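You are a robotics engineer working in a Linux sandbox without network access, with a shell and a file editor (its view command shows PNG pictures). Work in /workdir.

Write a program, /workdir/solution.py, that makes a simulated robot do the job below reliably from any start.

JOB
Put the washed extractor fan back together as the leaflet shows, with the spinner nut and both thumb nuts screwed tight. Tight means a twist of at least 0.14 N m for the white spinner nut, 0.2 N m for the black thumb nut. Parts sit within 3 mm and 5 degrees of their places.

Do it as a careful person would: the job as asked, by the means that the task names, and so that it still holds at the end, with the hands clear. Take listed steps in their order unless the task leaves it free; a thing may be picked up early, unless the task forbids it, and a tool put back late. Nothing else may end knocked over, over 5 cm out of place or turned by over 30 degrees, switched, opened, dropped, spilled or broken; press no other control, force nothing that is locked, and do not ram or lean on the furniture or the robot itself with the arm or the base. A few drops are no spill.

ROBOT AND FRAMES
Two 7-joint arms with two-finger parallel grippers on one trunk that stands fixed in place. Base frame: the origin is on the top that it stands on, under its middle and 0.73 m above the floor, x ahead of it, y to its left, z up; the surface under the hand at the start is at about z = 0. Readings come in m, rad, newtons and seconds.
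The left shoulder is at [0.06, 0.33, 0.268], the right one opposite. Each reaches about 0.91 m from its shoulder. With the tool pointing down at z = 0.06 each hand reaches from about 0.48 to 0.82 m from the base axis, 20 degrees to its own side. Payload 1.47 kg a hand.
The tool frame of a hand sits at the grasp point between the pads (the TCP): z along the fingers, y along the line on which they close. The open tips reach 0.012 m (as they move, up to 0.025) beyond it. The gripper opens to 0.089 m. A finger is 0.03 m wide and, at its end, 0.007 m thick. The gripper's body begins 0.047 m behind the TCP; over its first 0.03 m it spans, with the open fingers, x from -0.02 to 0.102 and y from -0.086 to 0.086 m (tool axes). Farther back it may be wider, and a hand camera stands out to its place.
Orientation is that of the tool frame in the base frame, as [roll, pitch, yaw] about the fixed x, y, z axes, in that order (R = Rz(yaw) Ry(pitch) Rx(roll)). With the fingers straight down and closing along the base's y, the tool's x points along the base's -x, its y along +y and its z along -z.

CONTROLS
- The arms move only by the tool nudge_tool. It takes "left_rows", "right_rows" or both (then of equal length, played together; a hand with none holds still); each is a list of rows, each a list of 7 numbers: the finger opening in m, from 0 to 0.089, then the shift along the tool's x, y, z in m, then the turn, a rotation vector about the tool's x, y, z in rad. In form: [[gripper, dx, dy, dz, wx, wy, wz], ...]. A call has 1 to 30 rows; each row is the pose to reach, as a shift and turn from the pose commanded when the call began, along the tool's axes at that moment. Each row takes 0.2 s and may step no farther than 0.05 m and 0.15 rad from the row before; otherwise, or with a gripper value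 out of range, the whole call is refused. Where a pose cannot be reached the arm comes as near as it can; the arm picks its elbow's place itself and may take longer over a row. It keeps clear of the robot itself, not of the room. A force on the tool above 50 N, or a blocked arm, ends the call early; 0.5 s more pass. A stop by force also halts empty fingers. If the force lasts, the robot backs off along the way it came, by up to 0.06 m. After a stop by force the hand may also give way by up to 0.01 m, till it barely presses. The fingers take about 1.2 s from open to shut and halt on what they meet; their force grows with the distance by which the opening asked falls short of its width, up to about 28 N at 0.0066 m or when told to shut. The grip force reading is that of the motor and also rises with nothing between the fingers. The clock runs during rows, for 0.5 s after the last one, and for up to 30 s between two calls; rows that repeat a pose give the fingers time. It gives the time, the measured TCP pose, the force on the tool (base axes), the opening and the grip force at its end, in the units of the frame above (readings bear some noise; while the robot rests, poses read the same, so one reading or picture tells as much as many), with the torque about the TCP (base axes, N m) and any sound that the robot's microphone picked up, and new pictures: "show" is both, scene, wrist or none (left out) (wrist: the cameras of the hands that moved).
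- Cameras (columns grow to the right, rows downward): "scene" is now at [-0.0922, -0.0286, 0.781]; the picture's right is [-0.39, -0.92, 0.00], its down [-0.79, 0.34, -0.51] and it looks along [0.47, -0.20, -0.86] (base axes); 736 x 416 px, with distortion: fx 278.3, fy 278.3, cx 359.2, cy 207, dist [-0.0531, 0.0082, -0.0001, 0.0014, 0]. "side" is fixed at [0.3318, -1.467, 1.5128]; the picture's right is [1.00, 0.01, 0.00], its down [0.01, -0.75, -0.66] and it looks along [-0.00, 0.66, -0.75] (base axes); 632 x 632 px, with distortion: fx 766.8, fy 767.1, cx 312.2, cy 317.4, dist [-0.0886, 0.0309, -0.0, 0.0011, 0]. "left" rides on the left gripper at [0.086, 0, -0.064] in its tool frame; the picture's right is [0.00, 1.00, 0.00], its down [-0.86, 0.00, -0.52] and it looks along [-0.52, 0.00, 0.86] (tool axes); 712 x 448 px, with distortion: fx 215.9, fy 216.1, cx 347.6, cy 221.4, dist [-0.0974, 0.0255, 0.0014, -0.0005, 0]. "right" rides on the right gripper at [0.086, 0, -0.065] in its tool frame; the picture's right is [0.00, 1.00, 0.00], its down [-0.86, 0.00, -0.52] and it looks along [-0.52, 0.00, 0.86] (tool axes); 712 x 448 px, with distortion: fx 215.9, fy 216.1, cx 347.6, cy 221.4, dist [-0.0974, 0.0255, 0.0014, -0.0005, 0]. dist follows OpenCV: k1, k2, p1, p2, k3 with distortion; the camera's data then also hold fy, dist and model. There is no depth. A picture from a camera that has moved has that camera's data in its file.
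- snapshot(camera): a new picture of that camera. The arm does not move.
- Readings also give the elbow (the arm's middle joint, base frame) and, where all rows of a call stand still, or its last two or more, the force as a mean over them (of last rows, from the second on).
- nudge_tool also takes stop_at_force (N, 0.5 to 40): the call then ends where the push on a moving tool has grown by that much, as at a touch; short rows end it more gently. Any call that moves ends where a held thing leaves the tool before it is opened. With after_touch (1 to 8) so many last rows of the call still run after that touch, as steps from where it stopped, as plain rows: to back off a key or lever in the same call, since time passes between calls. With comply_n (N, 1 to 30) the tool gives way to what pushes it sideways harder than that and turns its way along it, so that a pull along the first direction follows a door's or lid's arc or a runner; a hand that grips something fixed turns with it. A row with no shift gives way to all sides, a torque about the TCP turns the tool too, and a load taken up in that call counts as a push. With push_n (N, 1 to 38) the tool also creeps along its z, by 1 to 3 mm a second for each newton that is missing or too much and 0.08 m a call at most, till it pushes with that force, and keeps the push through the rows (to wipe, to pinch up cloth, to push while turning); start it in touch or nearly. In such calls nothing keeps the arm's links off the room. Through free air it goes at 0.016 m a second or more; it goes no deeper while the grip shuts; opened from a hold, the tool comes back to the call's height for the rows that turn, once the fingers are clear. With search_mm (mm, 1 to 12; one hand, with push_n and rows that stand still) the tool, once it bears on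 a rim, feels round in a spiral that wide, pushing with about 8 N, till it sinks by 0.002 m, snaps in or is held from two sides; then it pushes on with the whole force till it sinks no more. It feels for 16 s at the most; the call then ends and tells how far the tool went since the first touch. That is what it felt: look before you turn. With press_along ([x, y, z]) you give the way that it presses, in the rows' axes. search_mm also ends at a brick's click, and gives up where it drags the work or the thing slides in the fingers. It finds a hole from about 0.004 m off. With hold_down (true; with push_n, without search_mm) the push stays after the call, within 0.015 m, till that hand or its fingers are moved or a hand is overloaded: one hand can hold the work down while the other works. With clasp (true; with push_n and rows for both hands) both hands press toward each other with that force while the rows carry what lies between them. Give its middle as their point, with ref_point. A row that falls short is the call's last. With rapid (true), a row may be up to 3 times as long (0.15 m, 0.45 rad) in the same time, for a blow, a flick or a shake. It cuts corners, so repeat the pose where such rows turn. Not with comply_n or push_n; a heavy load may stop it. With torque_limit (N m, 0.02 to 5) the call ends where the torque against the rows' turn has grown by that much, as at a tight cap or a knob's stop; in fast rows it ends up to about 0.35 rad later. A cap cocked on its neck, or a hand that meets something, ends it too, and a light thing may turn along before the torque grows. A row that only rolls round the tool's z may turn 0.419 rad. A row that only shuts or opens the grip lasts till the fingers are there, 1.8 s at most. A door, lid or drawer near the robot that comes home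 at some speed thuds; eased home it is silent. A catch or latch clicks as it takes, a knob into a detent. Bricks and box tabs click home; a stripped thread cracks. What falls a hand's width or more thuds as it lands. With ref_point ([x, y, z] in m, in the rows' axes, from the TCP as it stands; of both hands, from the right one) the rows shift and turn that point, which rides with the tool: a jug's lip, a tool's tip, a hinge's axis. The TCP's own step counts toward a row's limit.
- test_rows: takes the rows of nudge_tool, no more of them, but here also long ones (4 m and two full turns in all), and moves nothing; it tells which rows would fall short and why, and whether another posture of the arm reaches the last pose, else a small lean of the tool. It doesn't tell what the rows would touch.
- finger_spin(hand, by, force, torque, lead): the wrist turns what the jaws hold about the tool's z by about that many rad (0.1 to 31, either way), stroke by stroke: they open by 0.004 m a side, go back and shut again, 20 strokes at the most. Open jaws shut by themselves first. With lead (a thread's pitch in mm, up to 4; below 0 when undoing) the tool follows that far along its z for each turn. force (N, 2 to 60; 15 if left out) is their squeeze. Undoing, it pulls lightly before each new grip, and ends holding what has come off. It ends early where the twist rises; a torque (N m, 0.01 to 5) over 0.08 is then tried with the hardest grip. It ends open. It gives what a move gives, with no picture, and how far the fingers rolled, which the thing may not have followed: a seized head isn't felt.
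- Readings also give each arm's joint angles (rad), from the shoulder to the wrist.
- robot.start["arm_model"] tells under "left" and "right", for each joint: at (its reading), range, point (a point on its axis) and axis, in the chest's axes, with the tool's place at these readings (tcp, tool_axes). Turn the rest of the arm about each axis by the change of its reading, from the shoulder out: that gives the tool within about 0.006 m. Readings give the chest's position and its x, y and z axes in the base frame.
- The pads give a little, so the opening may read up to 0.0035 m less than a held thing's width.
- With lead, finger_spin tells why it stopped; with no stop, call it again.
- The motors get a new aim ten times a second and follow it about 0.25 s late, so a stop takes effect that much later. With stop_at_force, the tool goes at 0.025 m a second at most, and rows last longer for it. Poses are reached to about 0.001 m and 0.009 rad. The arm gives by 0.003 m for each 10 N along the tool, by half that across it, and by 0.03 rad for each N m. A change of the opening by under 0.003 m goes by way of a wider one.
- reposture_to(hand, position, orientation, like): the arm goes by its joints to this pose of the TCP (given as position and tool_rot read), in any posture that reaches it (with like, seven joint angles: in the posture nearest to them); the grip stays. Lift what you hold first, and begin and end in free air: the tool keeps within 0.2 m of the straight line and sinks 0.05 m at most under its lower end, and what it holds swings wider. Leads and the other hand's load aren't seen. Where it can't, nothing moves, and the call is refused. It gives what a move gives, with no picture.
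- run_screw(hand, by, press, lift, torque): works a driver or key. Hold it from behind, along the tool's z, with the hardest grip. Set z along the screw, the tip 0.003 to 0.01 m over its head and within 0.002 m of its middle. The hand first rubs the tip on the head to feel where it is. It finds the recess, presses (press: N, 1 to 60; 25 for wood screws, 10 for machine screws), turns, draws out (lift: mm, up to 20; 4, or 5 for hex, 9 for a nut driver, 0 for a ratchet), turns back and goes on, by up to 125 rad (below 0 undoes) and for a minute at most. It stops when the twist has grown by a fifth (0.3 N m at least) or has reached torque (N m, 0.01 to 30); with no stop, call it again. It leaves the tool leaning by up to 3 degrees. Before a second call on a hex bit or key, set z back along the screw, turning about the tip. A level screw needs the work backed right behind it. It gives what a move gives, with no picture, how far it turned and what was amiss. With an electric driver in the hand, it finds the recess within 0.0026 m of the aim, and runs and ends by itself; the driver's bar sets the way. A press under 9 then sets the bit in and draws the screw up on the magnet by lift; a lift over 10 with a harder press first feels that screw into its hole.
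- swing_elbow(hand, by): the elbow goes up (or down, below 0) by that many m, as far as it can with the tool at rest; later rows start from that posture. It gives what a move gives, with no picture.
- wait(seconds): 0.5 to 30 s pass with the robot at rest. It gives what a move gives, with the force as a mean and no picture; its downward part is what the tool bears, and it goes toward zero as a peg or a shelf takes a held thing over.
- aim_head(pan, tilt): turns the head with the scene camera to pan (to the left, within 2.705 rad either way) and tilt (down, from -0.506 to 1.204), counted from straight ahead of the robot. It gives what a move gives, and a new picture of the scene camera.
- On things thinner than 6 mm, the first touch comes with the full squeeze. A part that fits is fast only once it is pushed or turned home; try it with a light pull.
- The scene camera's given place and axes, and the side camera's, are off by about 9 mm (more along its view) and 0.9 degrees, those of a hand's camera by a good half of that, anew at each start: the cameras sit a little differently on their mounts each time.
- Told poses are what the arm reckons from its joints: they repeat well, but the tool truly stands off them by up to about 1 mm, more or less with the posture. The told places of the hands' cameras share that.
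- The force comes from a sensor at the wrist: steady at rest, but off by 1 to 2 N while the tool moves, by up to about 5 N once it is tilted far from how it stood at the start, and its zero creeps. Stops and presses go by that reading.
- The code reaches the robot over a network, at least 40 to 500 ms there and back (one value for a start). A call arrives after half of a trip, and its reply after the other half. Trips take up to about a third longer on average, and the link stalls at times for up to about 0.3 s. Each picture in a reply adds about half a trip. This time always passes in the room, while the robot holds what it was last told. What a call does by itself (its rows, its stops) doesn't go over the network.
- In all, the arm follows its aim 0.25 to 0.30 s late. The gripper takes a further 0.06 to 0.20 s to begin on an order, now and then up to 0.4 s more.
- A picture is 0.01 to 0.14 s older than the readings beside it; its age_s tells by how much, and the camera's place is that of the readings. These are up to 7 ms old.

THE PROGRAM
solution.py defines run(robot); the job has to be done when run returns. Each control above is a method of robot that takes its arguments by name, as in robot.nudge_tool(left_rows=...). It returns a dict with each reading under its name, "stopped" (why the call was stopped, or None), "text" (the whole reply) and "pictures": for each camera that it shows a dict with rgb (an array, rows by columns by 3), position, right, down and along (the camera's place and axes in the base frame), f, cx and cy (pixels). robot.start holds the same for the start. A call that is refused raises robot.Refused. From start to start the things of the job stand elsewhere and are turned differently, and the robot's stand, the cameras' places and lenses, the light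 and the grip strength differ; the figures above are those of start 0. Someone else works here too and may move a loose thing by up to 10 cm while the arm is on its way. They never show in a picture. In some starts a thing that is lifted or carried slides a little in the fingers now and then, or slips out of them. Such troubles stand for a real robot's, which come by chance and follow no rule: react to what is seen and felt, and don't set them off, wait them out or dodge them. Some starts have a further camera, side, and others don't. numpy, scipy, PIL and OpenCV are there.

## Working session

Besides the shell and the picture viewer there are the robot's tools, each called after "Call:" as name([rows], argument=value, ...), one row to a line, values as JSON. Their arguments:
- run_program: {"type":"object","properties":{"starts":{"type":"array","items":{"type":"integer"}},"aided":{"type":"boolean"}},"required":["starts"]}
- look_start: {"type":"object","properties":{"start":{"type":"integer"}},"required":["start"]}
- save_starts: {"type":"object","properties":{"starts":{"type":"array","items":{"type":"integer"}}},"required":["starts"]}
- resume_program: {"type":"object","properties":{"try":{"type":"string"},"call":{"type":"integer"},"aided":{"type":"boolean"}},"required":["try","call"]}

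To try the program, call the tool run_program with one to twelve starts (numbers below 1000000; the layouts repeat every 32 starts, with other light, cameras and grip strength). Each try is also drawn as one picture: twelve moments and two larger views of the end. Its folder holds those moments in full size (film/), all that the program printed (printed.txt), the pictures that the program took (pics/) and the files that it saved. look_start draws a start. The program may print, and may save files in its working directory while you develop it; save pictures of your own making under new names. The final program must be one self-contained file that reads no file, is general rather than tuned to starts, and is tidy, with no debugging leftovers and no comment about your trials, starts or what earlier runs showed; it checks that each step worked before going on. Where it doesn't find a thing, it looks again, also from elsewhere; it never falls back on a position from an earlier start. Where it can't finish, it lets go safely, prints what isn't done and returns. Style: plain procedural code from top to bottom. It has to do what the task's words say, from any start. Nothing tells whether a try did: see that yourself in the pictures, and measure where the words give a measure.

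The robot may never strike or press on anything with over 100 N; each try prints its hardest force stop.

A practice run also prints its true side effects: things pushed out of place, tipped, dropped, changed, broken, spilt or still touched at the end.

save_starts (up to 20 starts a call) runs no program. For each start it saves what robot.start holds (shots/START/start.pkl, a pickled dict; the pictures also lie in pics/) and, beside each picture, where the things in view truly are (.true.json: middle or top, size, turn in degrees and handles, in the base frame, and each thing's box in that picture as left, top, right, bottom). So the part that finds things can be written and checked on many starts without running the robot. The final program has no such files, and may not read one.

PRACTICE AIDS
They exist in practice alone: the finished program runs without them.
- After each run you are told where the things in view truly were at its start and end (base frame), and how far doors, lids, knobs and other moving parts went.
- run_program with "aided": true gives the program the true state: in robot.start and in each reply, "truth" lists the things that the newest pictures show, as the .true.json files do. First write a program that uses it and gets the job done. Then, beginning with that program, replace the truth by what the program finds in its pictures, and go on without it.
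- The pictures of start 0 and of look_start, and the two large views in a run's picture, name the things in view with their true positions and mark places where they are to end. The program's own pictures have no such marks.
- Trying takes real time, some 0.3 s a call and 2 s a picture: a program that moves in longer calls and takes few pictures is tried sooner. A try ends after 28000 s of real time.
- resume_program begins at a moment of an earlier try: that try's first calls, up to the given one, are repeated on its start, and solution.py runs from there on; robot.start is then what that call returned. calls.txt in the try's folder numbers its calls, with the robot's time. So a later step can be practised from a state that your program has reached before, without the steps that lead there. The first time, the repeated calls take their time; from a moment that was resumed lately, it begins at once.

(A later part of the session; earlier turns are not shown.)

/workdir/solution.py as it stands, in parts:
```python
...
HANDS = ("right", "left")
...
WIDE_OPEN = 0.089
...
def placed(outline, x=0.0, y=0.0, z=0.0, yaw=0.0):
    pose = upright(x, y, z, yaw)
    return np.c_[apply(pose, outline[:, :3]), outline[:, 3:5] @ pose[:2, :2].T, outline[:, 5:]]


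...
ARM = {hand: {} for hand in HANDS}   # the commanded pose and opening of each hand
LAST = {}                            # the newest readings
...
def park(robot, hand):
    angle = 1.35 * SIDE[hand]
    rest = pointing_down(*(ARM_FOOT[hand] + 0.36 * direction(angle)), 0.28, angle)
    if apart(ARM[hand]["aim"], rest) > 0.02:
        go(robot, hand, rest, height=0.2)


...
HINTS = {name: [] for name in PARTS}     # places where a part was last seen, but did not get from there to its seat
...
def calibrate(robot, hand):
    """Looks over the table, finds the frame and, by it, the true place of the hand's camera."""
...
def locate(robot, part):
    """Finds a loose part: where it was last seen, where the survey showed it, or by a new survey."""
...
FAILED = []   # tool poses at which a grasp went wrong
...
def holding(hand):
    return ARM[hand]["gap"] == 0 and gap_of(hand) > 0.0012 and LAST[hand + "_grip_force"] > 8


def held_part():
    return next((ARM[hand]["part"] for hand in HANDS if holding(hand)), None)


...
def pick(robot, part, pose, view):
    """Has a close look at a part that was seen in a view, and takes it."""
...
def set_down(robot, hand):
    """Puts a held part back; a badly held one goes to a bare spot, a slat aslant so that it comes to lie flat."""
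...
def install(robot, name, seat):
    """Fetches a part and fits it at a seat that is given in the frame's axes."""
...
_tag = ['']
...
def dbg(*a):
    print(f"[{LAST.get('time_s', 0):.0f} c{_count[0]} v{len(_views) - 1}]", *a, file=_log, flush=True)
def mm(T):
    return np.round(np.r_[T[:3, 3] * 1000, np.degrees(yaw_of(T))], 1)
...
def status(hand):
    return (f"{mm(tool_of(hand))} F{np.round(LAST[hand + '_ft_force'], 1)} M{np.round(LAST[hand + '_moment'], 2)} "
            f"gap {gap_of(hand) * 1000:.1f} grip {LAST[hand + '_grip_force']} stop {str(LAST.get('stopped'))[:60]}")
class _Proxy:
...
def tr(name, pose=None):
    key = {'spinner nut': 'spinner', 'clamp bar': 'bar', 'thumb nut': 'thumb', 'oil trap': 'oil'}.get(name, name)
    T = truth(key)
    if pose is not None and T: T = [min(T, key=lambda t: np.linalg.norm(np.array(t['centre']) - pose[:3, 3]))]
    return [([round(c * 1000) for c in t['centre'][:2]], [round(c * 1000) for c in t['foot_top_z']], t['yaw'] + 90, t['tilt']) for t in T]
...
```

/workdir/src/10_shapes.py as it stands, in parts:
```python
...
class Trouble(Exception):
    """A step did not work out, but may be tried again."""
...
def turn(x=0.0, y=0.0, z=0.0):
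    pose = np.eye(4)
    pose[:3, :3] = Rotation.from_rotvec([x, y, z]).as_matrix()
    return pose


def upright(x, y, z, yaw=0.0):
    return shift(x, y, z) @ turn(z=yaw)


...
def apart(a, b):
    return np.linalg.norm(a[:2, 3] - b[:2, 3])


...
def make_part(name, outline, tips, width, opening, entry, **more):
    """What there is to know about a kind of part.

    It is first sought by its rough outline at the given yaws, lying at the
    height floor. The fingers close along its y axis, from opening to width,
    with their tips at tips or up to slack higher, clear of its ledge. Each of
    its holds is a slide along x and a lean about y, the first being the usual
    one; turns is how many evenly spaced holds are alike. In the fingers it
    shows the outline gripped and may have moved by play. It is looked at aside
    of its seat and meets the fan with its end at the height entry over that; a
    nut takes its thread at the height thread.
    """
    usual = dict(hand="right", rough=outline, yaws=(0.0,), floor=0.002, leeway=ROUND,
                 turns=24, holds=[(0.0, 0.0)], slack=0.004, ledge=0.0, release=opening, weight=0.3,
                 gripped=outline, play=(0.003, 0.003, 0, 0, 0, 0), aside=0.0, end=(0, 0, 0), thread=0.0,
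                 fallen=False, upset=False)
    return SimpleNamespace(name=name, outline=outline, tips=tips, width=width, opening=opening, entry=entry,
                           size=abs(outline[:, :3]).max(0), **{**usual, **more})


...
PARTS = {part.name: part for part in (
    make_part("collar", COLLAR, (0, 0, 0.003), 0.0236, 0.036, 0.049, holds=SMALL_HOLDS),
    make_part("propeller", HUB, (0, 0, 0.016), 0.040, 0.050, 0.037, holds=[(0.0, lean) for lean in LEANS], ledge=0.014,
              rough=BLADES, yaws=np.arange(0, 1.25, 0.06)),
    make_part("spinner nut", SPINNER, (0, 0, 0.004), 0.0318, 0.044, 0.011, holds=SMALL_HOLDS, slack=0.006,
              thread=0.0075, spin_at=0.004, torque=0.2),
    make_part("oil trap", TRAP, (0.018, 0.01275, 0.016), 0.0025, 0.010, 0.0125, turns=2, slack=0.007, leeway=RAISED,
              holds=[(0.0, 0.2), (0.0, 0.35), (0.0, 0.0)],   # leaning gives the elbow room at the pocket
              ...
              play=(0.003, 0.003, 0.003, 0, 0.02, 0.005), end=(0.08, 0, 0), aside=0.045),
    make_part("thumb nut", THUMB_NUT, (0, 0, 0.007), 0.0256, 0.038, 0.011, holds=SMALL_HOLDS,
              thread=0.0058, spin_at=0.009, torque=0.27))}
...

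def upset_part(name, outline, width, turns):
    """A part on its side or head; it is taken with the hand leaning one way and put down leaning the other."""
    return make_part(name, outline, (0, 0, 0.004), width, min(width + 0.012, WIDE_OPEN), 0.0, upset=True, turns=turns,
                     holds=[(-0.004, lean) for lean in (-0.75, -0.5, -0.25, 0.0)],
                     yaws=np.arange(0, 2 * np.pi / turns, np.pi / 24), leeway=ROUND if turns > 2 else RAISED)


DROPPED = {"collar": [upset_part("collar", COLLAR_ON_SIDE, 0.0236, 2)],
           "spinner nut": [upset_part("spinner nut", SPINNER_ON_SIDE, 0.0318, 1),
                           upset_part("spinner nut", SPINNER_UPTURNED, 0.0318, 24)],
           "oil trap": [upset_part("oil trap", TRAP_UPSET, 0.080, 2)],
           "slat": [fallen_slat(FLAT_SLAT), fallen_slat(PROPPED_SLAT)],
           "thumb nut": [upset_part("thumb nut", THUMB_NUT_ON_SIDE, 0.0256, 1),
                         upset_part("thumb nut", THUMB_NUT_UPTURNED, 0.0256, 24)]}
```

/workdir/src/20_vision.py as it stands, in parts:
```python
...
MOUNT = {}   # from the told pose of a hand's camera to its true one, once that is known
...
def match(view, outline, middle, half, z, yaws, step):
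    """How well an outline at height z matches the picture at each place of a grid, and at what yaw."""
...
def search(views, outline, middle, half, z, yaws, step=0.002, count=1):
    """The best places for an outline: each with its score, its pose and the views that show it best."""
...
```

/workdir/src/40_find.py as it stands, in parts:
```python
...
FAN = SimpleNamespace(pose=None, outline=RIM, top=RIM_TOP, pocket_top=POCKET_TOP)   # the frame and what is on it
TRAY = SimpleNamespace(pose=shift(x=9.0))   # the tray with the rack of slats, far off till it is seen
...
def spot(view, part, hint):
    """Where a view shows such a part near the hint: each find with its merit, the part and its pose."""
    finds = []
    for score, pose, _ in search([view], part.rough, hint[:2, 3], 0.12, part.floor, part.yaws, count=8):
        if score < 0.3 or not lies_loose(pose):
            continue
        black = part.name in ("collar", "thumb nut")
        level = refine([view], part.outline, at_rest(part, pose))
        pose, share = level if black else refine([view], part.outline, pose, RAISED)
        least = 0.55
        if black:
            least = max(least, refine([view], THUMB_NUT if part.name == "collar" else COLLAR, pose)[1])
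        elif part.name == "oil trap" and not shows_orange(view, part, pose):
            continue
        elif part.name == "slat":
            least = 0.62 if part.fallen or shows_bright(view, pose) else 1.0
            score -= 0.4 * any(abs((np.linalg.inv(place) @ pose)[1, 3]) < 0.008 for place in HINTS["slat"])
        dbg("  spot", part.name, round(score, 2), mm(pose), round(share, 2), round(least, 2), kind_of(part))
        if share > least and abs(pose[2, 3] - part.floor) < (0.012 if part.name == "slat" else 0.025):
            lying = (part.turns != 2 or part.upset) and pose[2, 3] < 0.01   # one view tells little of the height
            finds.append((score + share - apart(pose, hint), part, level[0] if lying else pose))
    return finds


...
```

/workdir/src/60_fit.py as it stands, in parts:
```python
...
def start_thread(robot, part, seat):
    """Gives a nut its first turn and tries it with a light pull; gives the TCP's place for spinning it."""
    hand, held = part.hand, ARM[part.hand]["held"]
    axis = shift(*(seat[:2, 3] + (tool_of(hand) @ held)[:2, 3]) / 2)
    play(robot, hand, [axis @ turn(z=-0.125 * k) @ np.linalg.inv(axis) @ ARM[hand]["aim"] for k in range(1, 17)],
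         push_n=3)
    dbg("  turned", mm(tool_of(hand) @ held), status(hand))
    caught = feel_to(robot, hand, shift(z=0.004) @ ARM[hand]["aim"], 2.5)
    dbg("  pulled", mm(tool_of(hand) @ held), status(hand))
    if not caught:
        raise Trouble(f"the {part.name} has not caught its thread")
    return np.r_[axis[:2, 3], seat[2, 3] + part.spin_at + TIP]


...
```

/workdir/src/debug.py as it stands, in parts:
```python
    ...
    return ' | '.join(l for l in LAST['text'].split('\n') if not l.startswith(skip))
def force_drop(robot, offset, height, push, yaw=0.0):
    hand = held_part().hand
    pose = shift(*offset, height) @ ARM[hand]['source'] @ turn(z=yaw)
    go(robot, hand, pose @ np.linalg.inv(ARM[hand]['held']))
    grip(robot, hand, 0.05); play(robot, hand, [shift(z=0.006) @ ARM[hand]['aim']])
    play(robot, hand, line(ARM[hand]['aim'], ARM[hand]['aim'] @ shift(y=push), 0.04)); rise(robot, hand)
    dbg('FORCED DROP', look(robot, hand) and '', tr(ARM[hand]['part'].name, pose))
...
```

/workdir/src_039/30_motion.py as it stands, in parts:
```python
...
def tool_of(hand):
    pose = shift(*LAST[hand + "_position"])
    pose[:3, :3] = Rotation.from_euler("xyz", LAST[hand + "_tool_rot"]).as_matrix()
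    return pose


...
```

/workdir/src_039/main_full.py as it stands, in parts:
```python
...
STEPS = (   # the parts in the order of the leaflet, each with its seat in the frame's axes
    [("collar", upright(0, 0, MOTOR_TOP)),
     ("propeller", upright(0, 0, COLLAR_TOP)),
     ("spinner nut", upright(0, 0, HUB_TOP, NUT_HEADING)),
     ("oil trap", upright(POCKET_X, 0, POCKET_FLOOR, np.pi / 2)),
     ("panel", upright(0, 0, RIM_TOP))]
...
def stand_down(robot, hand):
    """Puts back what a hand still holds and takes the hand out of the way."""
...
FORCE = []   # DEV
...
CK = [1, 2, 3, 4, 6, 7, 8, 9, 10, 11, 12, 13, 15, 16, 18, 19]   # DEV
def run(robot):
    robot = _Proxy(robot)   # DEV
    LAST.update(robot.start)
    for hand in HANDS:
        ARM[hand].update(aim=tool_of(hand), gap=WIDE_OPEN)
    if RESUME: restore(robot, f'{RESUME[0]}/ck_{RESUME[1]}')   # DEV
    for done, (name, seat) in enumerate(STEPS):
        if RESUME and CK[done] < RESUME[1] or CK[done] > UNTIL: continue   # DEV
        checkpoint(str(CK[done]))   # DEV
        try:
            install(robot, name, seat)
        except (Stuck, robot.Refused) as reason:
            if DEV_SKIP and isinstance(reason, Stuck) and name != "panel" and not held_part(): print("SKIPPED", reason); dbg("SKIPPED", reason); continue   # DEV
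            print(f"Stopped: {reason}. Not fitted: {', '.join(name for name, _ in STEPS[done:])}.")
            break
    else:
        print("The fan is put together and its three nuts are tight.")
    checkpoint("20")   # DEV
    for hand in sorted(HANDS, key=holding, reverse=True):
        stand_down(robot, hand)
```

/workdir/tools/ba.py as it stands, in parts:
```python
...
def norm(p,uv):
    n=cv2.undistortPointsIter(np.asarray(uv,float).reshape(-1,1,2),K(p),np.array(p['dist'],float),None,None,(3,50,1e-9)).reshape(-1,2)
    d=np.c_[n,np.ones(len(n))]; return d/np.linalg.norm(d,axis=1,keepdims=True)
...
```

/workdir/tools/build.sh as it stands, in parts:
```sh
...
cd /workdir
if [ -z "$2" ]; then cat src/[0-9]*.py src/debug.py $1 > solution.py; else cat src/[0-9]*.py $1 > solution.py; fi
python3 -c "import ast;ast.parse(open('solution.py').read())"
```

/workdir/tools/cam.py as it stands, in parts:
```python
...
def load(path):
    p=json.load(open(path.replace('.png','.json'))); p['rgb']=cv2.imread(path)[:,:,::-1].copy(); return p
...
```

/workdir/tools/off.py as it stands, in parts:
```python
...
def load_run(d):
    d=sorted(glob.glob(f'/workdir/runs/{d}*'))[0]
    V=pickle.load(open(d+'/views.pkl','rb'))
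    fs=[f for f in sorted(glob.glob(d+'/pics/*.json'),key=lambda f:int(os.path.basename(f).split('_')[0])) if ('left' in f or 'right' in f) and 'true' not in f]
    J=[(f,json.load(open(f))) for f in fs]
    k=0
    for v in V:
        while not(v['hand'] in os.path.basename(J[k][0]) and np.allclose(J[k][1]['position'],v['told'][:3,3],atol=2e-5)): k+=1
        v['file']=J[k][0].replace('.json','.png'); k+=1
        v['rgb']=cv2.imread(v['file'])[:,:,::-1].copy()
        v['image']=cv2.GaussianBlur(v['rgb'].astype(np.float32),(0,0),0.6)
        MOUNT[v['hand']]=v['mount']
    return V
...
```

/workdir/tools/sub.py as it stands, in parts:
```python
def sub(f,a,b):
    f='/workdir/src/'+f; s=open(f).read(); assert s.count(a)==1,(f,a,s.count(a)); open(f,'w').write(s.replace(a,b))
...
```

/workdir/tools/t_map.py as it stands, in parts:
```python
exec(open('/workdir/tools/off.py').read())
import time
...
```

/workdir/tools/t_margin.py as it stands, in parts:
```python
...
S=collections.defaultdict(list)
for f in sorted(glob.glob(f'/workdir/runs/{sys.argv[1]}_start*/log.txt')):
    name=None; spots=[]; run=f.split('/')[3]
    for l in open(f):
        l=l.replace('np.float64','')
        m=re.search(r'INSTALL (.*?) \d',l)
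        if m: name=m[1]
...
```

```bash
cd /workdir; cat > tools/t_kinds.py <<'EOF'
exec(open('/workdir/tools/off.py').read())
import re,time,sys
_d=dbg; dbg=lambda *a:None
names=sys.argv[2].split(',') if len(sys.argv)>2 else ['collar','spinner nut','oil trap','thumb nut']
for d in sorted(glob.glob(f'/workdir/runs/{sys.argv[1]}')):
    run=os.path.basename(d)
    if not os.path.exists(d+'/views.pkl'): continue
    V=load_run(run); name=None; FAN.pose=None
    for l in open(d+'/log.txt'):
        m=re.search(r'INSTALL (.*?) \d',l)
        if m: name=m[1]
        m=re.match(r'\[\d+ c\d+ v(\d+)\]\s+tray \[([^\]]*)\] (\S+)',l)
        if m and float(m[3])>.6: t=np.array(m[2].split(),float); TRAY.pose=upright(*t[:3]/1000,np.radians(t[3]))
        m=re.match(r'\[\d+ c\d+ v(\d+)\]\s+(?:frame right|track) \[([^\]]*)\]',l)
        if m: t=np.array(m[2].split(),float); FAN.pose=upright(*t[:3]/1000,np.radians(t[3]))
        m=re.match(r'\[\d+ c\d+ v(\d+)\]\s+hover \[([^\]]*)\] (\S+)',l)
        if m and name in names and float(m[3])>.5:
            v=V[int(m[1])-1]; MOUNT['right']=v['mount']; p=np.array(m[2].split(),float); hint=upright(*p[:3]/1000)
            out=[]
            for k in [PARTS[name]]+DROPPED.get(name,[]):
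                f=sorted(spot(v,k,hint),key=lambda x:-x[0])
                out.append((round(f[0][0],2),round(apart(f[0][2],hint)*1000)) if f else None)
            bad=out[0] is None or out[0][1]>6 or any(o and o[0]>out[0][0]-.1 for o in out[1:])
            print(run,m[1],name,str(out).replace('np.float64',''),'<<<<' if bad else '',flush=True)
EOF
(timeout 560 python3 tools/t_kinds.py '039_*' > /tmp/k1.txt 2>&1 &) ; timeout 560 python3 tools/t_kinds.py '038_*' > /tmp/k2.txt 2>&1; cat /tmp/k1.txt /tmp/k2.txt | sort -k3,3 -s
```

```text
039_start115 16 collar [((1.46), 0), None] 
039_start129 14 collar [((1.74), 0), ((1.24), 3)] 
039_start129 16 collar [((1.75), 0), ((1.08), 89)] 
039_start151 16 collar [((1.44), 0), None] 
039_start162 14 collar [((1.8), 0), None] 
039_start169 14 collar [((1.69), 0), None] 
039_start170 15 collar [((1.7), 0), None] 
039_start173 14 collar [((1.8), 0), None] 
039_start181 15 collar [((1.51), 1), None] 
039_start185 14 collar [((1.73), 0), None] 
039_start187 14 collar [((1.8), 0), ((1.08), 80)] 
039_start190 14 collar [((1.74), 0), ((1.21), 40)] 
039_start76 14 collar [((1.7), 0), ((1.34), 5)] 
039_start76 16 collar [((1.74), 0), ((1.04), 84)] 
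038_start113 14 collar [((1.78), 0), None] 
038_start113 16 collar [((1.76), 0), None] 
038_start115 16 collar [((1.44), 0), None] 
038_start116 14 collar [((1.7), 0), ((1.19), 92)] 
038_start129 14 collar [((1.75), 1), None] 
038_start134 14 collar [((1.77), 0), None] 
038_start135 14 collar [((1.79), 0), ((1.04), 92)] 
038_start151 16 collar [((1.43), 0), None] 
038_start154 14 collar [((1.66), 0), None] 
038_start154 16 collar [((1.73), 0), ((1.02), 132)] 
038_start159 14 collar [((1.53), 0), ((1.15), 1)] 
038_start61 14 collar [((1.78), 0), None] 
038_start61 16 collar [((1.67), 0), None] 
038_start76 14 collar [((1.65), 1), ((1.41), 5)] 
038_start76 16 collar [((1.68), 0), ((1.04), 85)] 
038_start78 14 collar [((1.7), 1), None] 
039_start115 28 oil trap [((1.3), 0), ((1.53), 0)] <<<<
039_start129 28 oil trap [((1.51), 0), ((1.39), 0)] 
039_start151 28 oil trap [((1.44), 0), ((1.51), 3)] <<<<
039_start162 26 oil trap [((1.59), 1), ((1.34), 1)] 
039_start169 26 oil trap [((1.48), 0), ((1.59), 0)] <<<<
039_start170 27 oil trap [((1.35), 0), ((1.56), 1)] <<<<
039_start173 26 oil trap [((1.54), 0), ((1.24), 1)] 
039_start181 27 oil trap [((1.43), 0), ((1.66), 0)] <<<<
039_start185 28 oil trap [((1.46), 0), ((1.36), 1)] <<<<
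039_start187 26 oil trap [((1.51), 0), ((1.61), 0)] <<<<
039_start190 28 oil trap [((1.39), 0), ((1.61), 1)] <<<<
038_start113 30 oil trap [((1.72), 0), ((1.66), 1)] <<<<
038_start115 29 oil trap [((1.42), 0), ((1.37), 0)] <<<<
038_start129 57 oil trap [((1.5), 1), ((1.43), 0)] <<<<
038_start134 26 oil trap [((1.72), 0), ((1.73), 0)] <<<<
038_start135 43 oil trap [((1.71), 0), ((1.58), 0)] 
038_start151 40 oil trap [((1.5), 0), ((1.58), 3)] <<<<
038_start154 32 oil trap [((1.7), 0), ((1.55), 0)] 
038_start61 30 oil trap [((1.65), 0), ((1.46), 1)] 
039_start115 24 spinner nut [((1.82), 0), ((1.11), 123), ((1.21), 1)] 
039_start129 24 spinner nut [((1.81), 0), ((1.56), 5), ((1.1), 2)] 
039_start151 24 spinner nut [((1.85), 0), ((1.39), 7), ((1.18), 2)] 
039_start162 22 spinner nut [((1.86), 0), None, ((1.16), 2)] 
039_start169 22 spinner nut [((1.85), 0), ((1.24), 129), ((1.19), 1)] 
039_start170 23 spinner nut [((1.81), 0), None, ((1.19), 1)] 
039_start173 22 spinner nut [((1.85), 0), ((1.38), 6), ((1.23), 1)] 
039_start181 23 spinner nut [((1.84), 0), None, ((1.16), 2)] 
039_start185 22 spinner nut [((1.87), 1), ((1.49), 5), ((1.19), 2)] 
039_start187 22 spinner nut [((1.81), 0), None, ((1.19), 2)] 
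039_start190 24 spinner nut [((1.85), 0), ((0.94), 116), ((1.16), 1)] 
039_start76 24 spinner nut [((1.83), 0), ((1.34), 5), ((1.22), 1)] 
038_start113 26 spinner nut [((1.74), 0), ((1.04), 6), ((1.17), 3)] 
038_start115 24 spinner nut [((1.68), 0), ((1.02), 6), ((1.18), 1)] 
038_start116 22 spinner nut [((1.84), 0), ((1.34), 6), ((1.18), 1)] 
038_start116 24 spinner nut [((1.73), 1), ((1.55), 6), ((1.12), 2)] 
038_start129 53 spinner nut [((1.84), 0), ((1.02), 105), ((1.13), 1)] 
038_start134 22 spinner nut [((1.8), 0), None, ((1.18), 2)] 
038_start135 22 spinner nut [((1.81), 1), ((1.32), 7), ((1.11), 2)] 
038_start151 26 spinner nut [((1.83), 0), ((1.32), 6), ((1.18), 2)] 
038_start154 26 spinner nut [((1.86), 1), ((1.42), 5), ((1.07), 4)] 
038_start154 28 spinner nut [((1.81), 0), None, ((1.16), 1)] 
038_start159 22 spinner nut [((1.81), 0), None, ((1.16), 1)] 
038_start61 24 spinner nut [((1.77), 0), ((1.45), 6), ((1.08), 3)] 
038_start61 26 spinner nut [((1.85), 0), None, ((1.2), 2)] 
038_start76 24 spinner nut [((1.87), 0), None, ((1.22), 1)] 
038_start78 22 spinner nut [((1.79), 0), None, ((1.15), 4)] 
038_start78 24 spinner nut [((1.85), 0), ((1.36), 5), ((1.15), 1)] 
039_start115 89 thumb nut [((1.74), 0), None, None] 
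039_start115 91 thumb nut [((1.66), 1), None, None] 
039_start115 97 thumb nut [((1.35), 0), None, None] 
039_start129 89 thumb nut [((1.56), 0), ((0.97), 4), None] 
039_start129 93 thumb nut [((1.39), 0), None, None] 
039_start151 89 thumb nut [((1.7), 1), None, None] 
039_start151 91 thumb nut [((1.63), 0), None, None] 
039_start151 95 thumb nut [((1.67), 0), None, None] 
039_start162 90 thumb nut [((1.62), 0), None, None] 
039_start162 94 thumb nut [((1.58), 0), None, None] 
039_start169 87 thumb nut [((1.45), 0), ((1.21), 6), None] 
039_start169 92 thumb nut [((1.59), 0), None, None] 
039_start170 88 thumb nut [((1.61), 0), ((1.44), 128), None] 
039_start170 92 thumb nut [((1.54), 0), ((1.29), 4), None] 
039_start173 89 thumb nut [((1.33), 0), None, None] 
039_start173 94 thumb nut [((1.56), 0), None, None] 
039_start181 90 thumb nut [((1.6), 92), ((1.19), 5), None] <<<<
039_start181 94 thumb nut [((1.66), 1), None, ((1.31), 0)] 
039_start185 100 thumb nut [((1.66), 0), None, None] 
039_start185 102 thumb nut [((1.44), 0), None, None] 
039_start185 108 thumb nut [((1.56), 0), None, None] 
039_start187 112 thumb nut [((1.41), 0), None, None] 
039_start187 115 thumb nut [((1.53), 1), ((1.2), 6), ((1.54), 0)] <<<<
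039_start187 121 thumb nut [((1.73), 1), ((1.23), 7), None] 
039_start187 123 thumb nut [((1.61), 0), ((1.16), 5), None] 
039_start190 91 thumb nut [((1.5), 109), None, None] <<<<
039_start190 96 thumb nut [((1.56), 0), None, None] 
038_start113 97 thumb nut [((1.65), 0), None, None] 
038_start113 101 thumb nut [((1.7), 0), None, None] 
038_start113 105 thumb nut [((1.6), 0), None, None] 
038_start115 91 thumb nut [((1.4), 0), None, None] 
038_start115 95 thumb nut [((1.74), 0), None, None] 
038_start116 92 thumb nut [((1.54), 125), ((1.08), 119), None] <<<<
038_start116 96 thumb nut [((1.3), 0), None, None] 
038_start129 118 thumb nut [((1.52), 131), ((1.19), 6), None] <<<<
038_start129 122 thumb nut [((1.37), 1), None, None] 
038_start134 112 thumb nut [((1.57), 0), None, None] 
038_start134 117 thumb nut [((1.74), 0), ((1.01), 90), None] 
038_start134 119 thumb nut [((1.64), 0), ((1.33), 5), None] 
038_start135 114 thumb nut [((1.64), 0), None, None] 
038_start135 118 thumb nut [((1.61), 0), None, None] 
038_start151 101 thumb nut [((1.72), 1), ((1.14), 7), None] 
038_start151 105 thumb nut [((1.5), 0), None, None] 
038_start154 97 thumb nut [((1.66), 0), ((1.15), 5), None] 
038_start154 102 thumb nut [((1.64), 0), None, None] 
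038_start159 87 thumb nut [((1.51), 106), None, None] <<<<
038_start159 92 thumb nut [((1.53), 0), None, None] 
038_start61 91 thumb nut [((1.58), 0), None, None] 
038_start61 96 thumb nut [((1.53), 0), None, None] 
038_start76 108 thumb nut [((1.55), 0), ((1.23), 6), None] 
038_start76 112 thumb nut [((1.46), 0), ((1.25), 5), None] 
038_start78 89 thumb nut [((1.56), 0), None, None] 
038_start78 107 thumb nut [((1.6), 0), None, None] 
038_start78 109 thumb nut [((1.49), 1), None, None] 
```

```bash
cd /workdir; cat tools/sub.py; grep -h -E 'checkpoint' runs/039_start162/log.txt | tr '\n' ' '; echo; grep -h -E 'lowered|pushed|searched|turned|pulled' runs/039_start187/log.txt | tail -22 | cut -c1-150; echo; for r in runs/03[589]_*; do awk '/INSTALL/{n=$5" "$6} /turned \[/{ if (n ~ /thumb/) print}' $r/log.txt; done | sed 's/.*turned \[//; s/\].*//' | awk '{print $3}' | sort -n | tr '\n' ' '; echo;  for r in runs/03[589]_*; do awk '/INSTALL/{n=$5" "$6} /turned \[/{ if (n ~ /spinner/) print}' $r/log.txt; done | sed 's/.*turned \[//; s/\].*//' | awk '{print $3}' | sort -n | tr '\n' ' '
```

```text
def sub(f,a,b):
    f='/workdir/src/'+f; s=open(f).read(); assert s.count(a)==1,(f,a,s.count(a)); open(f,'w').write(s.replace(a,b))
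def setfn(f,name,new):
    import re
    f='/workdir/src/'+f; s=open(f).read(); i=s.index('def '+name+'('); m=re.search(r'\n\n\n(?=\S)',s[i:]); j=i+m.start() if m else len(s.rstrip('\n'))
    open(f,'w').write(s[:i]+new.strip('\n')+s[j:])
[0 c0 v-1] checkpoint 1 [80 c48 v16] checkpoint 2 [118 c70 v20] checkpoint 3 [296 c168 v24] checkpoint 4 [362 c195 v28] checkpoint 6 [425 c235 v42] checkpoint 7 [480 c268 v48] checkpoint 8 [526 c296 v53] checkpoint 9 [577 c327 v59] checkpoint 10 [621 c353 v64] checkpoint 11 [660 c377 v69] checkpoint 12 [706 c406 v75] checkpoint 13 [744 c429 v80] checkpoint 15 [780 c448 v84] checkpoint 16 [819 c469 v88] checkpoint 18 [1001 c566 v92] checkpoint 19 [1179 c663 v96] checkpoint 20 
[682 c368 v81]   lowered 4.4 [ 380.6 -201.1  125.2  -90. ] F[-0.7  0.  -0.3] M[ 0.01 -0.1   0.02] gap 4.0 grip 26.0 stop stopped in row 4 (right hand)
[684 c369 v81]   pushed -1.4 [ 380.7 -201.2  119.4  -90. ] F[-3.4 -1.   5.4] M[0.23 0.   0.04] gap 4.0 grip 25.7 stop None
[726 c391 v86]   lowered 7.5 [ 358.9 -200.5  124.2  -89.8] F[-0.6  0.  -0.3] M[ 0.   -0.09  0.01] gap 4.0 grip 25.5 stop stopped in row 4 (right hand)
[728 c392 v86]   pushed 3.1 [ 358.8 -201.   119.8  -89.9] F[-3.2  0.7  0.6] M[-0.02 -0.02 -0.07] gap 4.0 grip 25.7 stop None
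[730 c393 v86]   pushed -0.4 [ 358.9 -201.1  116.3  -89.9] F[-2.2 -0.6  3.3] M[ 0.14 -0.03 -0.03] gap 4.0 grip 25.7 stop None
[770 c415 v91]   lowered 1.5 [ 336.5 -200.3  118.   -90. ] F[-0.5 -0.1  0.8] M[ 0.08 -0.05  0.02] gap 4.0 grip 26.0 stop stopped in row 4 (right hand)
[815 c441 v96]   lowered 2.6 [ 314.2 -201.6  118.8  -90.1] F[-0.9  0.1  0.8] M[ 0.04 -0.12  0.03] gap 4.0 grip 26.2 stop stopped in row 4 (right hand)
[817 c442 v96]   pushed 2.6 [ 314.6 -201.3  118.8  -90. ] F[-1.9 -0.7  3.1] M[ 0.   -0.07  0.04] gap 4.0 grip 26.2 stop None
[828 c448 v97]   lowered 7.5 [ 314.1 -202.   126.5  -89.6] F[-0.9 -0.1 -0.1] M[-0.02 -0.09 -0.02] gap 4.0 grip 25.4 stop stopped in row 4 (right hand)
[830 c449 v97]   pushed 2.7 [ 314.1 -201.8  121.7  -89.6] F[-1.1 -0.1  0. ] M[ 0.   -0.09 -0.04] gap 4.0 grip 25.7 stop None
[832 c450 v97]   pushed -0.3 [ 314.8 -201.5  118.7  -89.8] F[-2.4 -0.3  4.9] M[-0.22 -0.07 -0.1 ] gap 4.0 grip 25.9 stop None
[875 c472 v102]   lowered 0.1 [ 333.5 -300.1  128.7    0.2] F[ 0.7 -0.6  1. ] M[0.07 0.19 0.02] gap 14.0 grip 27.7 stop stopped in row 6 (left hand): 
[929 c502 v109]   lowered 15.4 [ 334.6 -103.1  144.3   -0.1] F[ 0.1 -0.3  1. ] M[0.04 0.03 0.01] gap 14.0 grip 27.9 stop stopped in row 4 (left hand):
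[931 c503 v109]   pushed 15.5 [ 334.9 -103.6  144.1   -0. ] F[-0.5  0.4  3.2] M[ 0.07 -0.04  0.03] gap 14.0 grip 27.9 stop None
[936 c504 v109]   searched -1.3 [ 332.2 -102.5  128.3   -0.4] F[0.3 0.2 1.4] M[0.02 0.08 0.02] gap 14.0 grip 28.3 stop stopped in row 3 (left hand): i
[995 c537 v116]   lowered 9.7 [ 379.9 -298.5  144.6   45.5] F[-0.8  0.8 -0.5] M[ 0.03 -0.07  0.01] gap 26.8 grip 28.2 stop stopped in row 4 (right han
[997 c538 v116]   pushed 2.6 [ 379.7 -298.5  137.5   45.5] F[-0.3  2.6  0.2] M[ 0.09 -0.14  0.01] gap 26.8 grip 27.9 stop None
[1001 c539 v116]   turned [ 379.2 -299.3  102.2  -69.2] [ 379.7 -299.6  134.1  -69.2] F[-4.3  1.8  3.9] M[0.04 0.05 0.03] gap 26.8 grip 28.1 stop None
[1002 c540 v116]   pulled [ 379.5 -298.9  103.1  -69.2] [ 380.  -299.2  135.   -69.2] F[-3.   2.3  1.3] M[ 0.09 -0.04  0.01] gap 26.8 grip 27.9 stop s
[1438 c769 v124]   lowered 5.5 [ 379.3 -101.9  140.2   45.6] F[-0.7 -0.4  1. ] M[ 0.02 -0.08 -0.01] gap 25.9 grip 27.9 stop stopped in row 5 (right ha
[1442 c770 v124]   turned [ 379.1 -103.7  107.9  -69.3] [ 379.6 -103.9  139.6  -69.3] F[-3.2 -1.   3.4] M[ 0.03 -0.11  0.02] gap 25.2 grip 28.2 stop N
[1444 c771 v124]   pulled [ 379.  -103.6  107.9  -69.2] [ 379.5 -103.9  139.6  -69.2] F[-1.4 -0.9 -0.6] M[ 0.12 -0.23 -0.03] gap 25.2 grip 28.0 stop s

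102.2 106.3 106.5 107.5 107.5 107.5 107.5 107.6 107.6 107.7 107.7 107.7 107.7 107.8 107.8 107.8 107.8 107.8 107.8 107.9 107.9 107.9 107.9 107.9 107.9 107.9 107.9 107.9 107.9 108. 108. 108. 108. 108. 108. 108. 108. 108. 108. 108. 108. 108. 108.1 108.1 108.1 108.1 108.1 108.1 108.1 108.1 108.1 108.1 108.1 108.2 108.2 108.2 108.2 108.2 108.2 108.3 108.3 108.3 108.3 108.3 108.3 108.4 108.4 108.7 108.8 109. 110.6 110.7 
70.8 72.8 73.1 73.1 73.2 73.3 73.3 73.3 73.3 73.3 73.3 73.3 73.4 73.4 73.4 73.4 73.4 73.5 73.5 73.5 73.5 73.5 73.5 73.6 73.6 73.6 73.6 73.6 73.6 73.6 73.6 73.7 73.9 74. 
```

```bash
cd /workdir; cat > /tmp/e9.py <<'EOF'
exec(open('/workdir/tools/sub.py').read())
sub('60_fit.py','''    if not caught:
        raise Trouble(f"the {part.name} has not caught its thread")''','''    if not caught or (tool_of(hand) @ held)[2, 3] < seat[2, 3] + 0.0015:   # upside down, a thumb nut slides right home
        raise Trouble(f"the {part.name} has not caught its thread")''')
sub('debug.py',"def force_drop(robot, offset, height, push, yaw=0.0):","def force_drop(robot, offset, height, push, yaw=0.0, lean=0.0):")
sub('debug.py',"ARM[hand]['source'] @ turn(z=yaw)\n","ARM[hand]['source'] @ turn(z=yaw) @ turn(x=lean)\n")
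sub('40_find.py',"finds.append((score + share - apart(pose, hint), part,","finds.append((score + share - apart(pose, hint) + part.favour, part,")
sub('10_shapes.py',"fallen=False, upset=False)","fallen=False, upset=False, favour=0.0)")
sub('10_shapes.py',"def upset_part(name, outline, width, turns):","def upset_part(name, outline, width, turns, favour=0.0):")
sub('10_shapes.py',"0.0, upset=True, turns=turns,\n","0.0, upset=True, turns=turns, favour=favour,\n")
sub('10_shapes.py',"THUMB_NUT_UPTURNED, 0.0256, 24)","THUMB_NUT_UPTURNED, 0.0256, 24, 0.15)")
sub('10_shapes.py',"TRAP_UPSET, 0.080, 2)","TRAP_UPSET, 0.080, 2, -0.4)")
EOF
python3 /tmp/e9.py
python3 - <<'EOF'
import json,glob
out={}
for k in range(32):
    for f in glob.glob(f'/workdir/shots/{k}/pics/*.true.json'):
        for t in json.load(open(f))['things']:
            if 'frame' in t['name']: out[k]=t['centre'][:2]; nm=t['name']
print(nm,{k:[round(x,3) for x in v] for k,v in out.items()})
for k in (11,15,16,22,24,28,12,27,6,7):
    th={}
    for f in glob.glob(f'/workdir/shots/{k}/pics/*.true.json'):
        for t in json.load(open(f))['things']:
            if any(w in t['name'] for w in ('collar','spinner','thumb','oil')): th[t['name']]=[round(c*1000) for c in t['centre']]
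    print(k,th)
EOF
```

```text
extractor fan frame {0: [0.301, -0.201], 1: [0.357, 0.05], 2: [0.307, -0.2], 3: [0.307, -0.2], 4: [0.307, -0.2], 5: [0.307, -0.2], 6: [0.307, -0.2], 7: [0.357, -0.2], 8: [0.357, 0.05], 9: [0.307, -0.2], 10: [0.307, -0.2], 11: [0.307, -0.2], 12: [0.307, -0.2], 13: [0.307, -0.2], 14: [0.307, -0.2], 15: [0.307, -0.2], 16: [0.357, -0.2], 17: [0.307, -0.2], 18: [0.307, -0.2], 19: [0.307, 0.1], 20: [0.307, 0.0], 21: [0.307, -0.2], 22: [0.357, 0.05], 23: [0.357, 0.05], 24: [0.307, -0.2], 25: [0.357, -0.2], 26: [0.307, -0.2], 27: [0.357, -0.2], 28: [0.357, -0.2], 29: [0.307, -0.2], 30: [0.307, -0.2], 31: [0.307, 0.0]}
11 {'black shaft collar': [473, -677, 6], 'orange oil trap': [132, -598, 15], 'white spinner nut': [138, -501, 10], 'black thumb nut': [511, -592, 8]}
15 {'black shaft collar': [375, -558, 10], 'orange oil trap': [525, -624, 15], 'white spinner nut': [403, -425, 14], 'black thumb nut': [133, -633, 8]}
16 {'black shaft collar': [557, -496, 6], 'orange oil trap': [465, -636, 19], 'white spinner nut': [431, -360, 14], 'black thumb nut': [550, -585, 8]}
22 {'black shaft collar': [453, -120, 10], 'orange oil trap': [555, -351, 15], 'white spinner nut': [433, -180, 14], 'black thumb nut': [474, -352, 12]}
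24 {'black shaft collar': [375, -358, 10], 'orange oil trap': [404, -606, 19], 'white spinner nut': [403, -425, 14], 'black thumb nut': [510, -499, 8]}
28 {'black shaft collar': [415, -641, 10], 'orange oil trap': [462, -554, 19], 'white spinner nut': [453, -425, 14], 'black thumb nut': [567, -565, 8]}
12 {'black shaft collar': [114, -248, 6], 'orange oil trap': [65, -527, 15], 'white spinner nut': [407, -614, 14], 'black thumb nut': [367, -492, 12]}
27 {'black shaft collar': [422, -490, 10], 'orange oil trap': [451, -578, 19], 'white spinner nut': [453, -425, 14], 'black thumb nut': [103, -534, 8]}
6 {'black shaft collar': [386, -480, 10], 'orange oil trap': [526, -562, 15], 'white spinner nut': [133, -523, 10], 'black thumb nut': [118, -224, 8]}
7 {'black shaft collar': [453, -571, 10], 'orange oil trap': [541, -645, 15], 'white spinner nut': [442, -438, 14], 'black thumb nut': [564, -509, 8]}
```

```bash
cd /workdir; python3 - <<'EOF'
import json,glob
tab={}
for k in range(32):
    th={}
    for f in glob.glob(f'/workdir/shots/{k}/pics/*.true.json'):
        for t in json.load(open(f))['things']:
            if any(w in t['name'] for w in ('collar','spinner','oil','frame','propeller')): th[t['name']]=t['centre'][:2]
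    tab[k]=th
s=open('/workdir/src/main_full.py').read()
head=s[:s.index('def run(robot):')]
open('/workdir/src/dev3.py','w').write(head+'LAYOUTS = '+repr(tab)+'''

def stage(robot, name, plan):
    part = PARTS[name]; _tag[0] = name
    for action in plan:
        try:
            dbg("INSTALL", name, 0, action)
            kind, pose, view = locate(robot, part)
            dbg("FOUND", name, kind_of(kind) or "upright", mm(pose), "truth", tr(name, pose))
            HINTS[name].append(pose)
            if action == "look" or action == "recover" and not kind.upset:
                break
            if action == "force":
                kind = DROPPED[name][0]; pose = max(spot(view, kind, pose), key=lambda f: f[0])[2]
            elif not kind.upset:
                if name == "oil trap":
                    kind = DROPPED[name][0]; pose = pose @ turn(z=np.pi / 2)
                else:
                    kind = upset_part(name, part.outline, part.width, 24)
            elif action == "flip" and kind.turns == 1:
                kind = upset_part(name, placed(kind.outline, yaw=np.pi), kind.width, 1); DROPPED[name].append(kind); pose = pose @ turn(z=np.pi)
                try: pick(robot, kind, pose, view)
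                finally: DROPPED[name].pop()
                kind = None
            if kind: pick(robot, kind, pose, view)
            set_down(robot, "right")
        except (Trouble, ValueError) as trouble:
            dbg("TROUBLE", trouble, status("right"))
            if holding("right"): set_down(robot, "right")
        except Stuck as reason:
            dbg("SKIPPED", reason, tr(name)); break
    HINTS[name].clear(); FAILED.clear()

def kind_of(part):
    ids = [id(k) for k in DROPPED.get(part.name, [])] + [id(part)]
    return 'kind%d' % ids.index(id(part)) if part.fallen or part.upset else ''

def run(robot):
    robot = _Proxy(robot)
    LAST.update(robot.start)
    for hand in HANDS:
        ARM[hand].update(aim=tool_of(hand), gap=WIDE_OPEN)
    now = {t["name"]: np.array(t["centre"][:2]) for t in robot.start["truth"]}
    layout = min(LAYOUTS, key=lambda k: np.mean([np.linalg.norm(now[n] - c) for n, c in LAYOUTS[k].items() if n in now] or [9]))
    rng = np.random.default_rng(layout)
    dbg("layout", layout)
    park(robot, "left"); calibrate(robot, "right")
    if layout in (11, 15, 22, 24, 28):
        stage(robot, "thumb nut", ["tip", "flip"] + ["recover"] * 4)
        stage(robot, "spinner nut", ["tip", "flip"] + ["recover"] * 4)
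        stage(robot, "collar", ["tip"] + ["recover"] * 3)
        stage(robot, "oil trap", ["tip", "force", "look"])
    else:
        drops = {rng.integers(0, 4), rng.integers(4, 7), 6}
        for k, (name, seat) in enumerate(STEPS[4:12]):
            FORCE.clear()
            if k - 1 in drops:
                FORCE.append(("drop", "slat", (rng.uniform(-0.008, 0.008), rng.uniform(-0.008, 0.008)), rng.uniform(0.035, 0.08), 0.0, rng.normal(0, 0.06), rng.choice([-1, 1]) * rng.uniform(0.2, 0.5)))
                dbg("PLANNED", FORCE[0])
            try:
                install(robot, name, seat)
            except Stuck as reason:
                print("SKIPPED", reason); dbg("SKIPPED", reason)
                if held_part(): break
    for hand in sorted(HANDS, key=holding, reverse=True):
        stand_down(robot, hand)
''')
EOF
tools/build.sh src/dev3.py; python3 - <<'EOF'
import os; os.chdir('/tmp')
exec(open('/workdir/solution.py').read())
import pickle
for k in (11,15,22,24,28,12,16,19,1,6,31,8):
    st=pickle.load(open(f'/workdir/shots/{k}/start.pkl','rb'))
    import json,glob
    now={t['name']:np.array(t['centre'][:2]) for f in glob.glob(f'/workdir/shots/{k}/pics/*.true.json') for t in json.load(open(f))['things']}
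    print(k,min(LAYOUTS, key=lambda k: np.mean([np.linalg.norm(now[n] - c) for n, c in LAYOUTS[k].items() if n in now] or [9])),end='; ')
EOF
rm -rf src_040; cp -r src src_040
```

```text
11 11; 15 15; 22 22; 24 24; 28 28; 12 12; 16 16; 19 19; 1 1; 6 6; 31 31; 8 8; 
```

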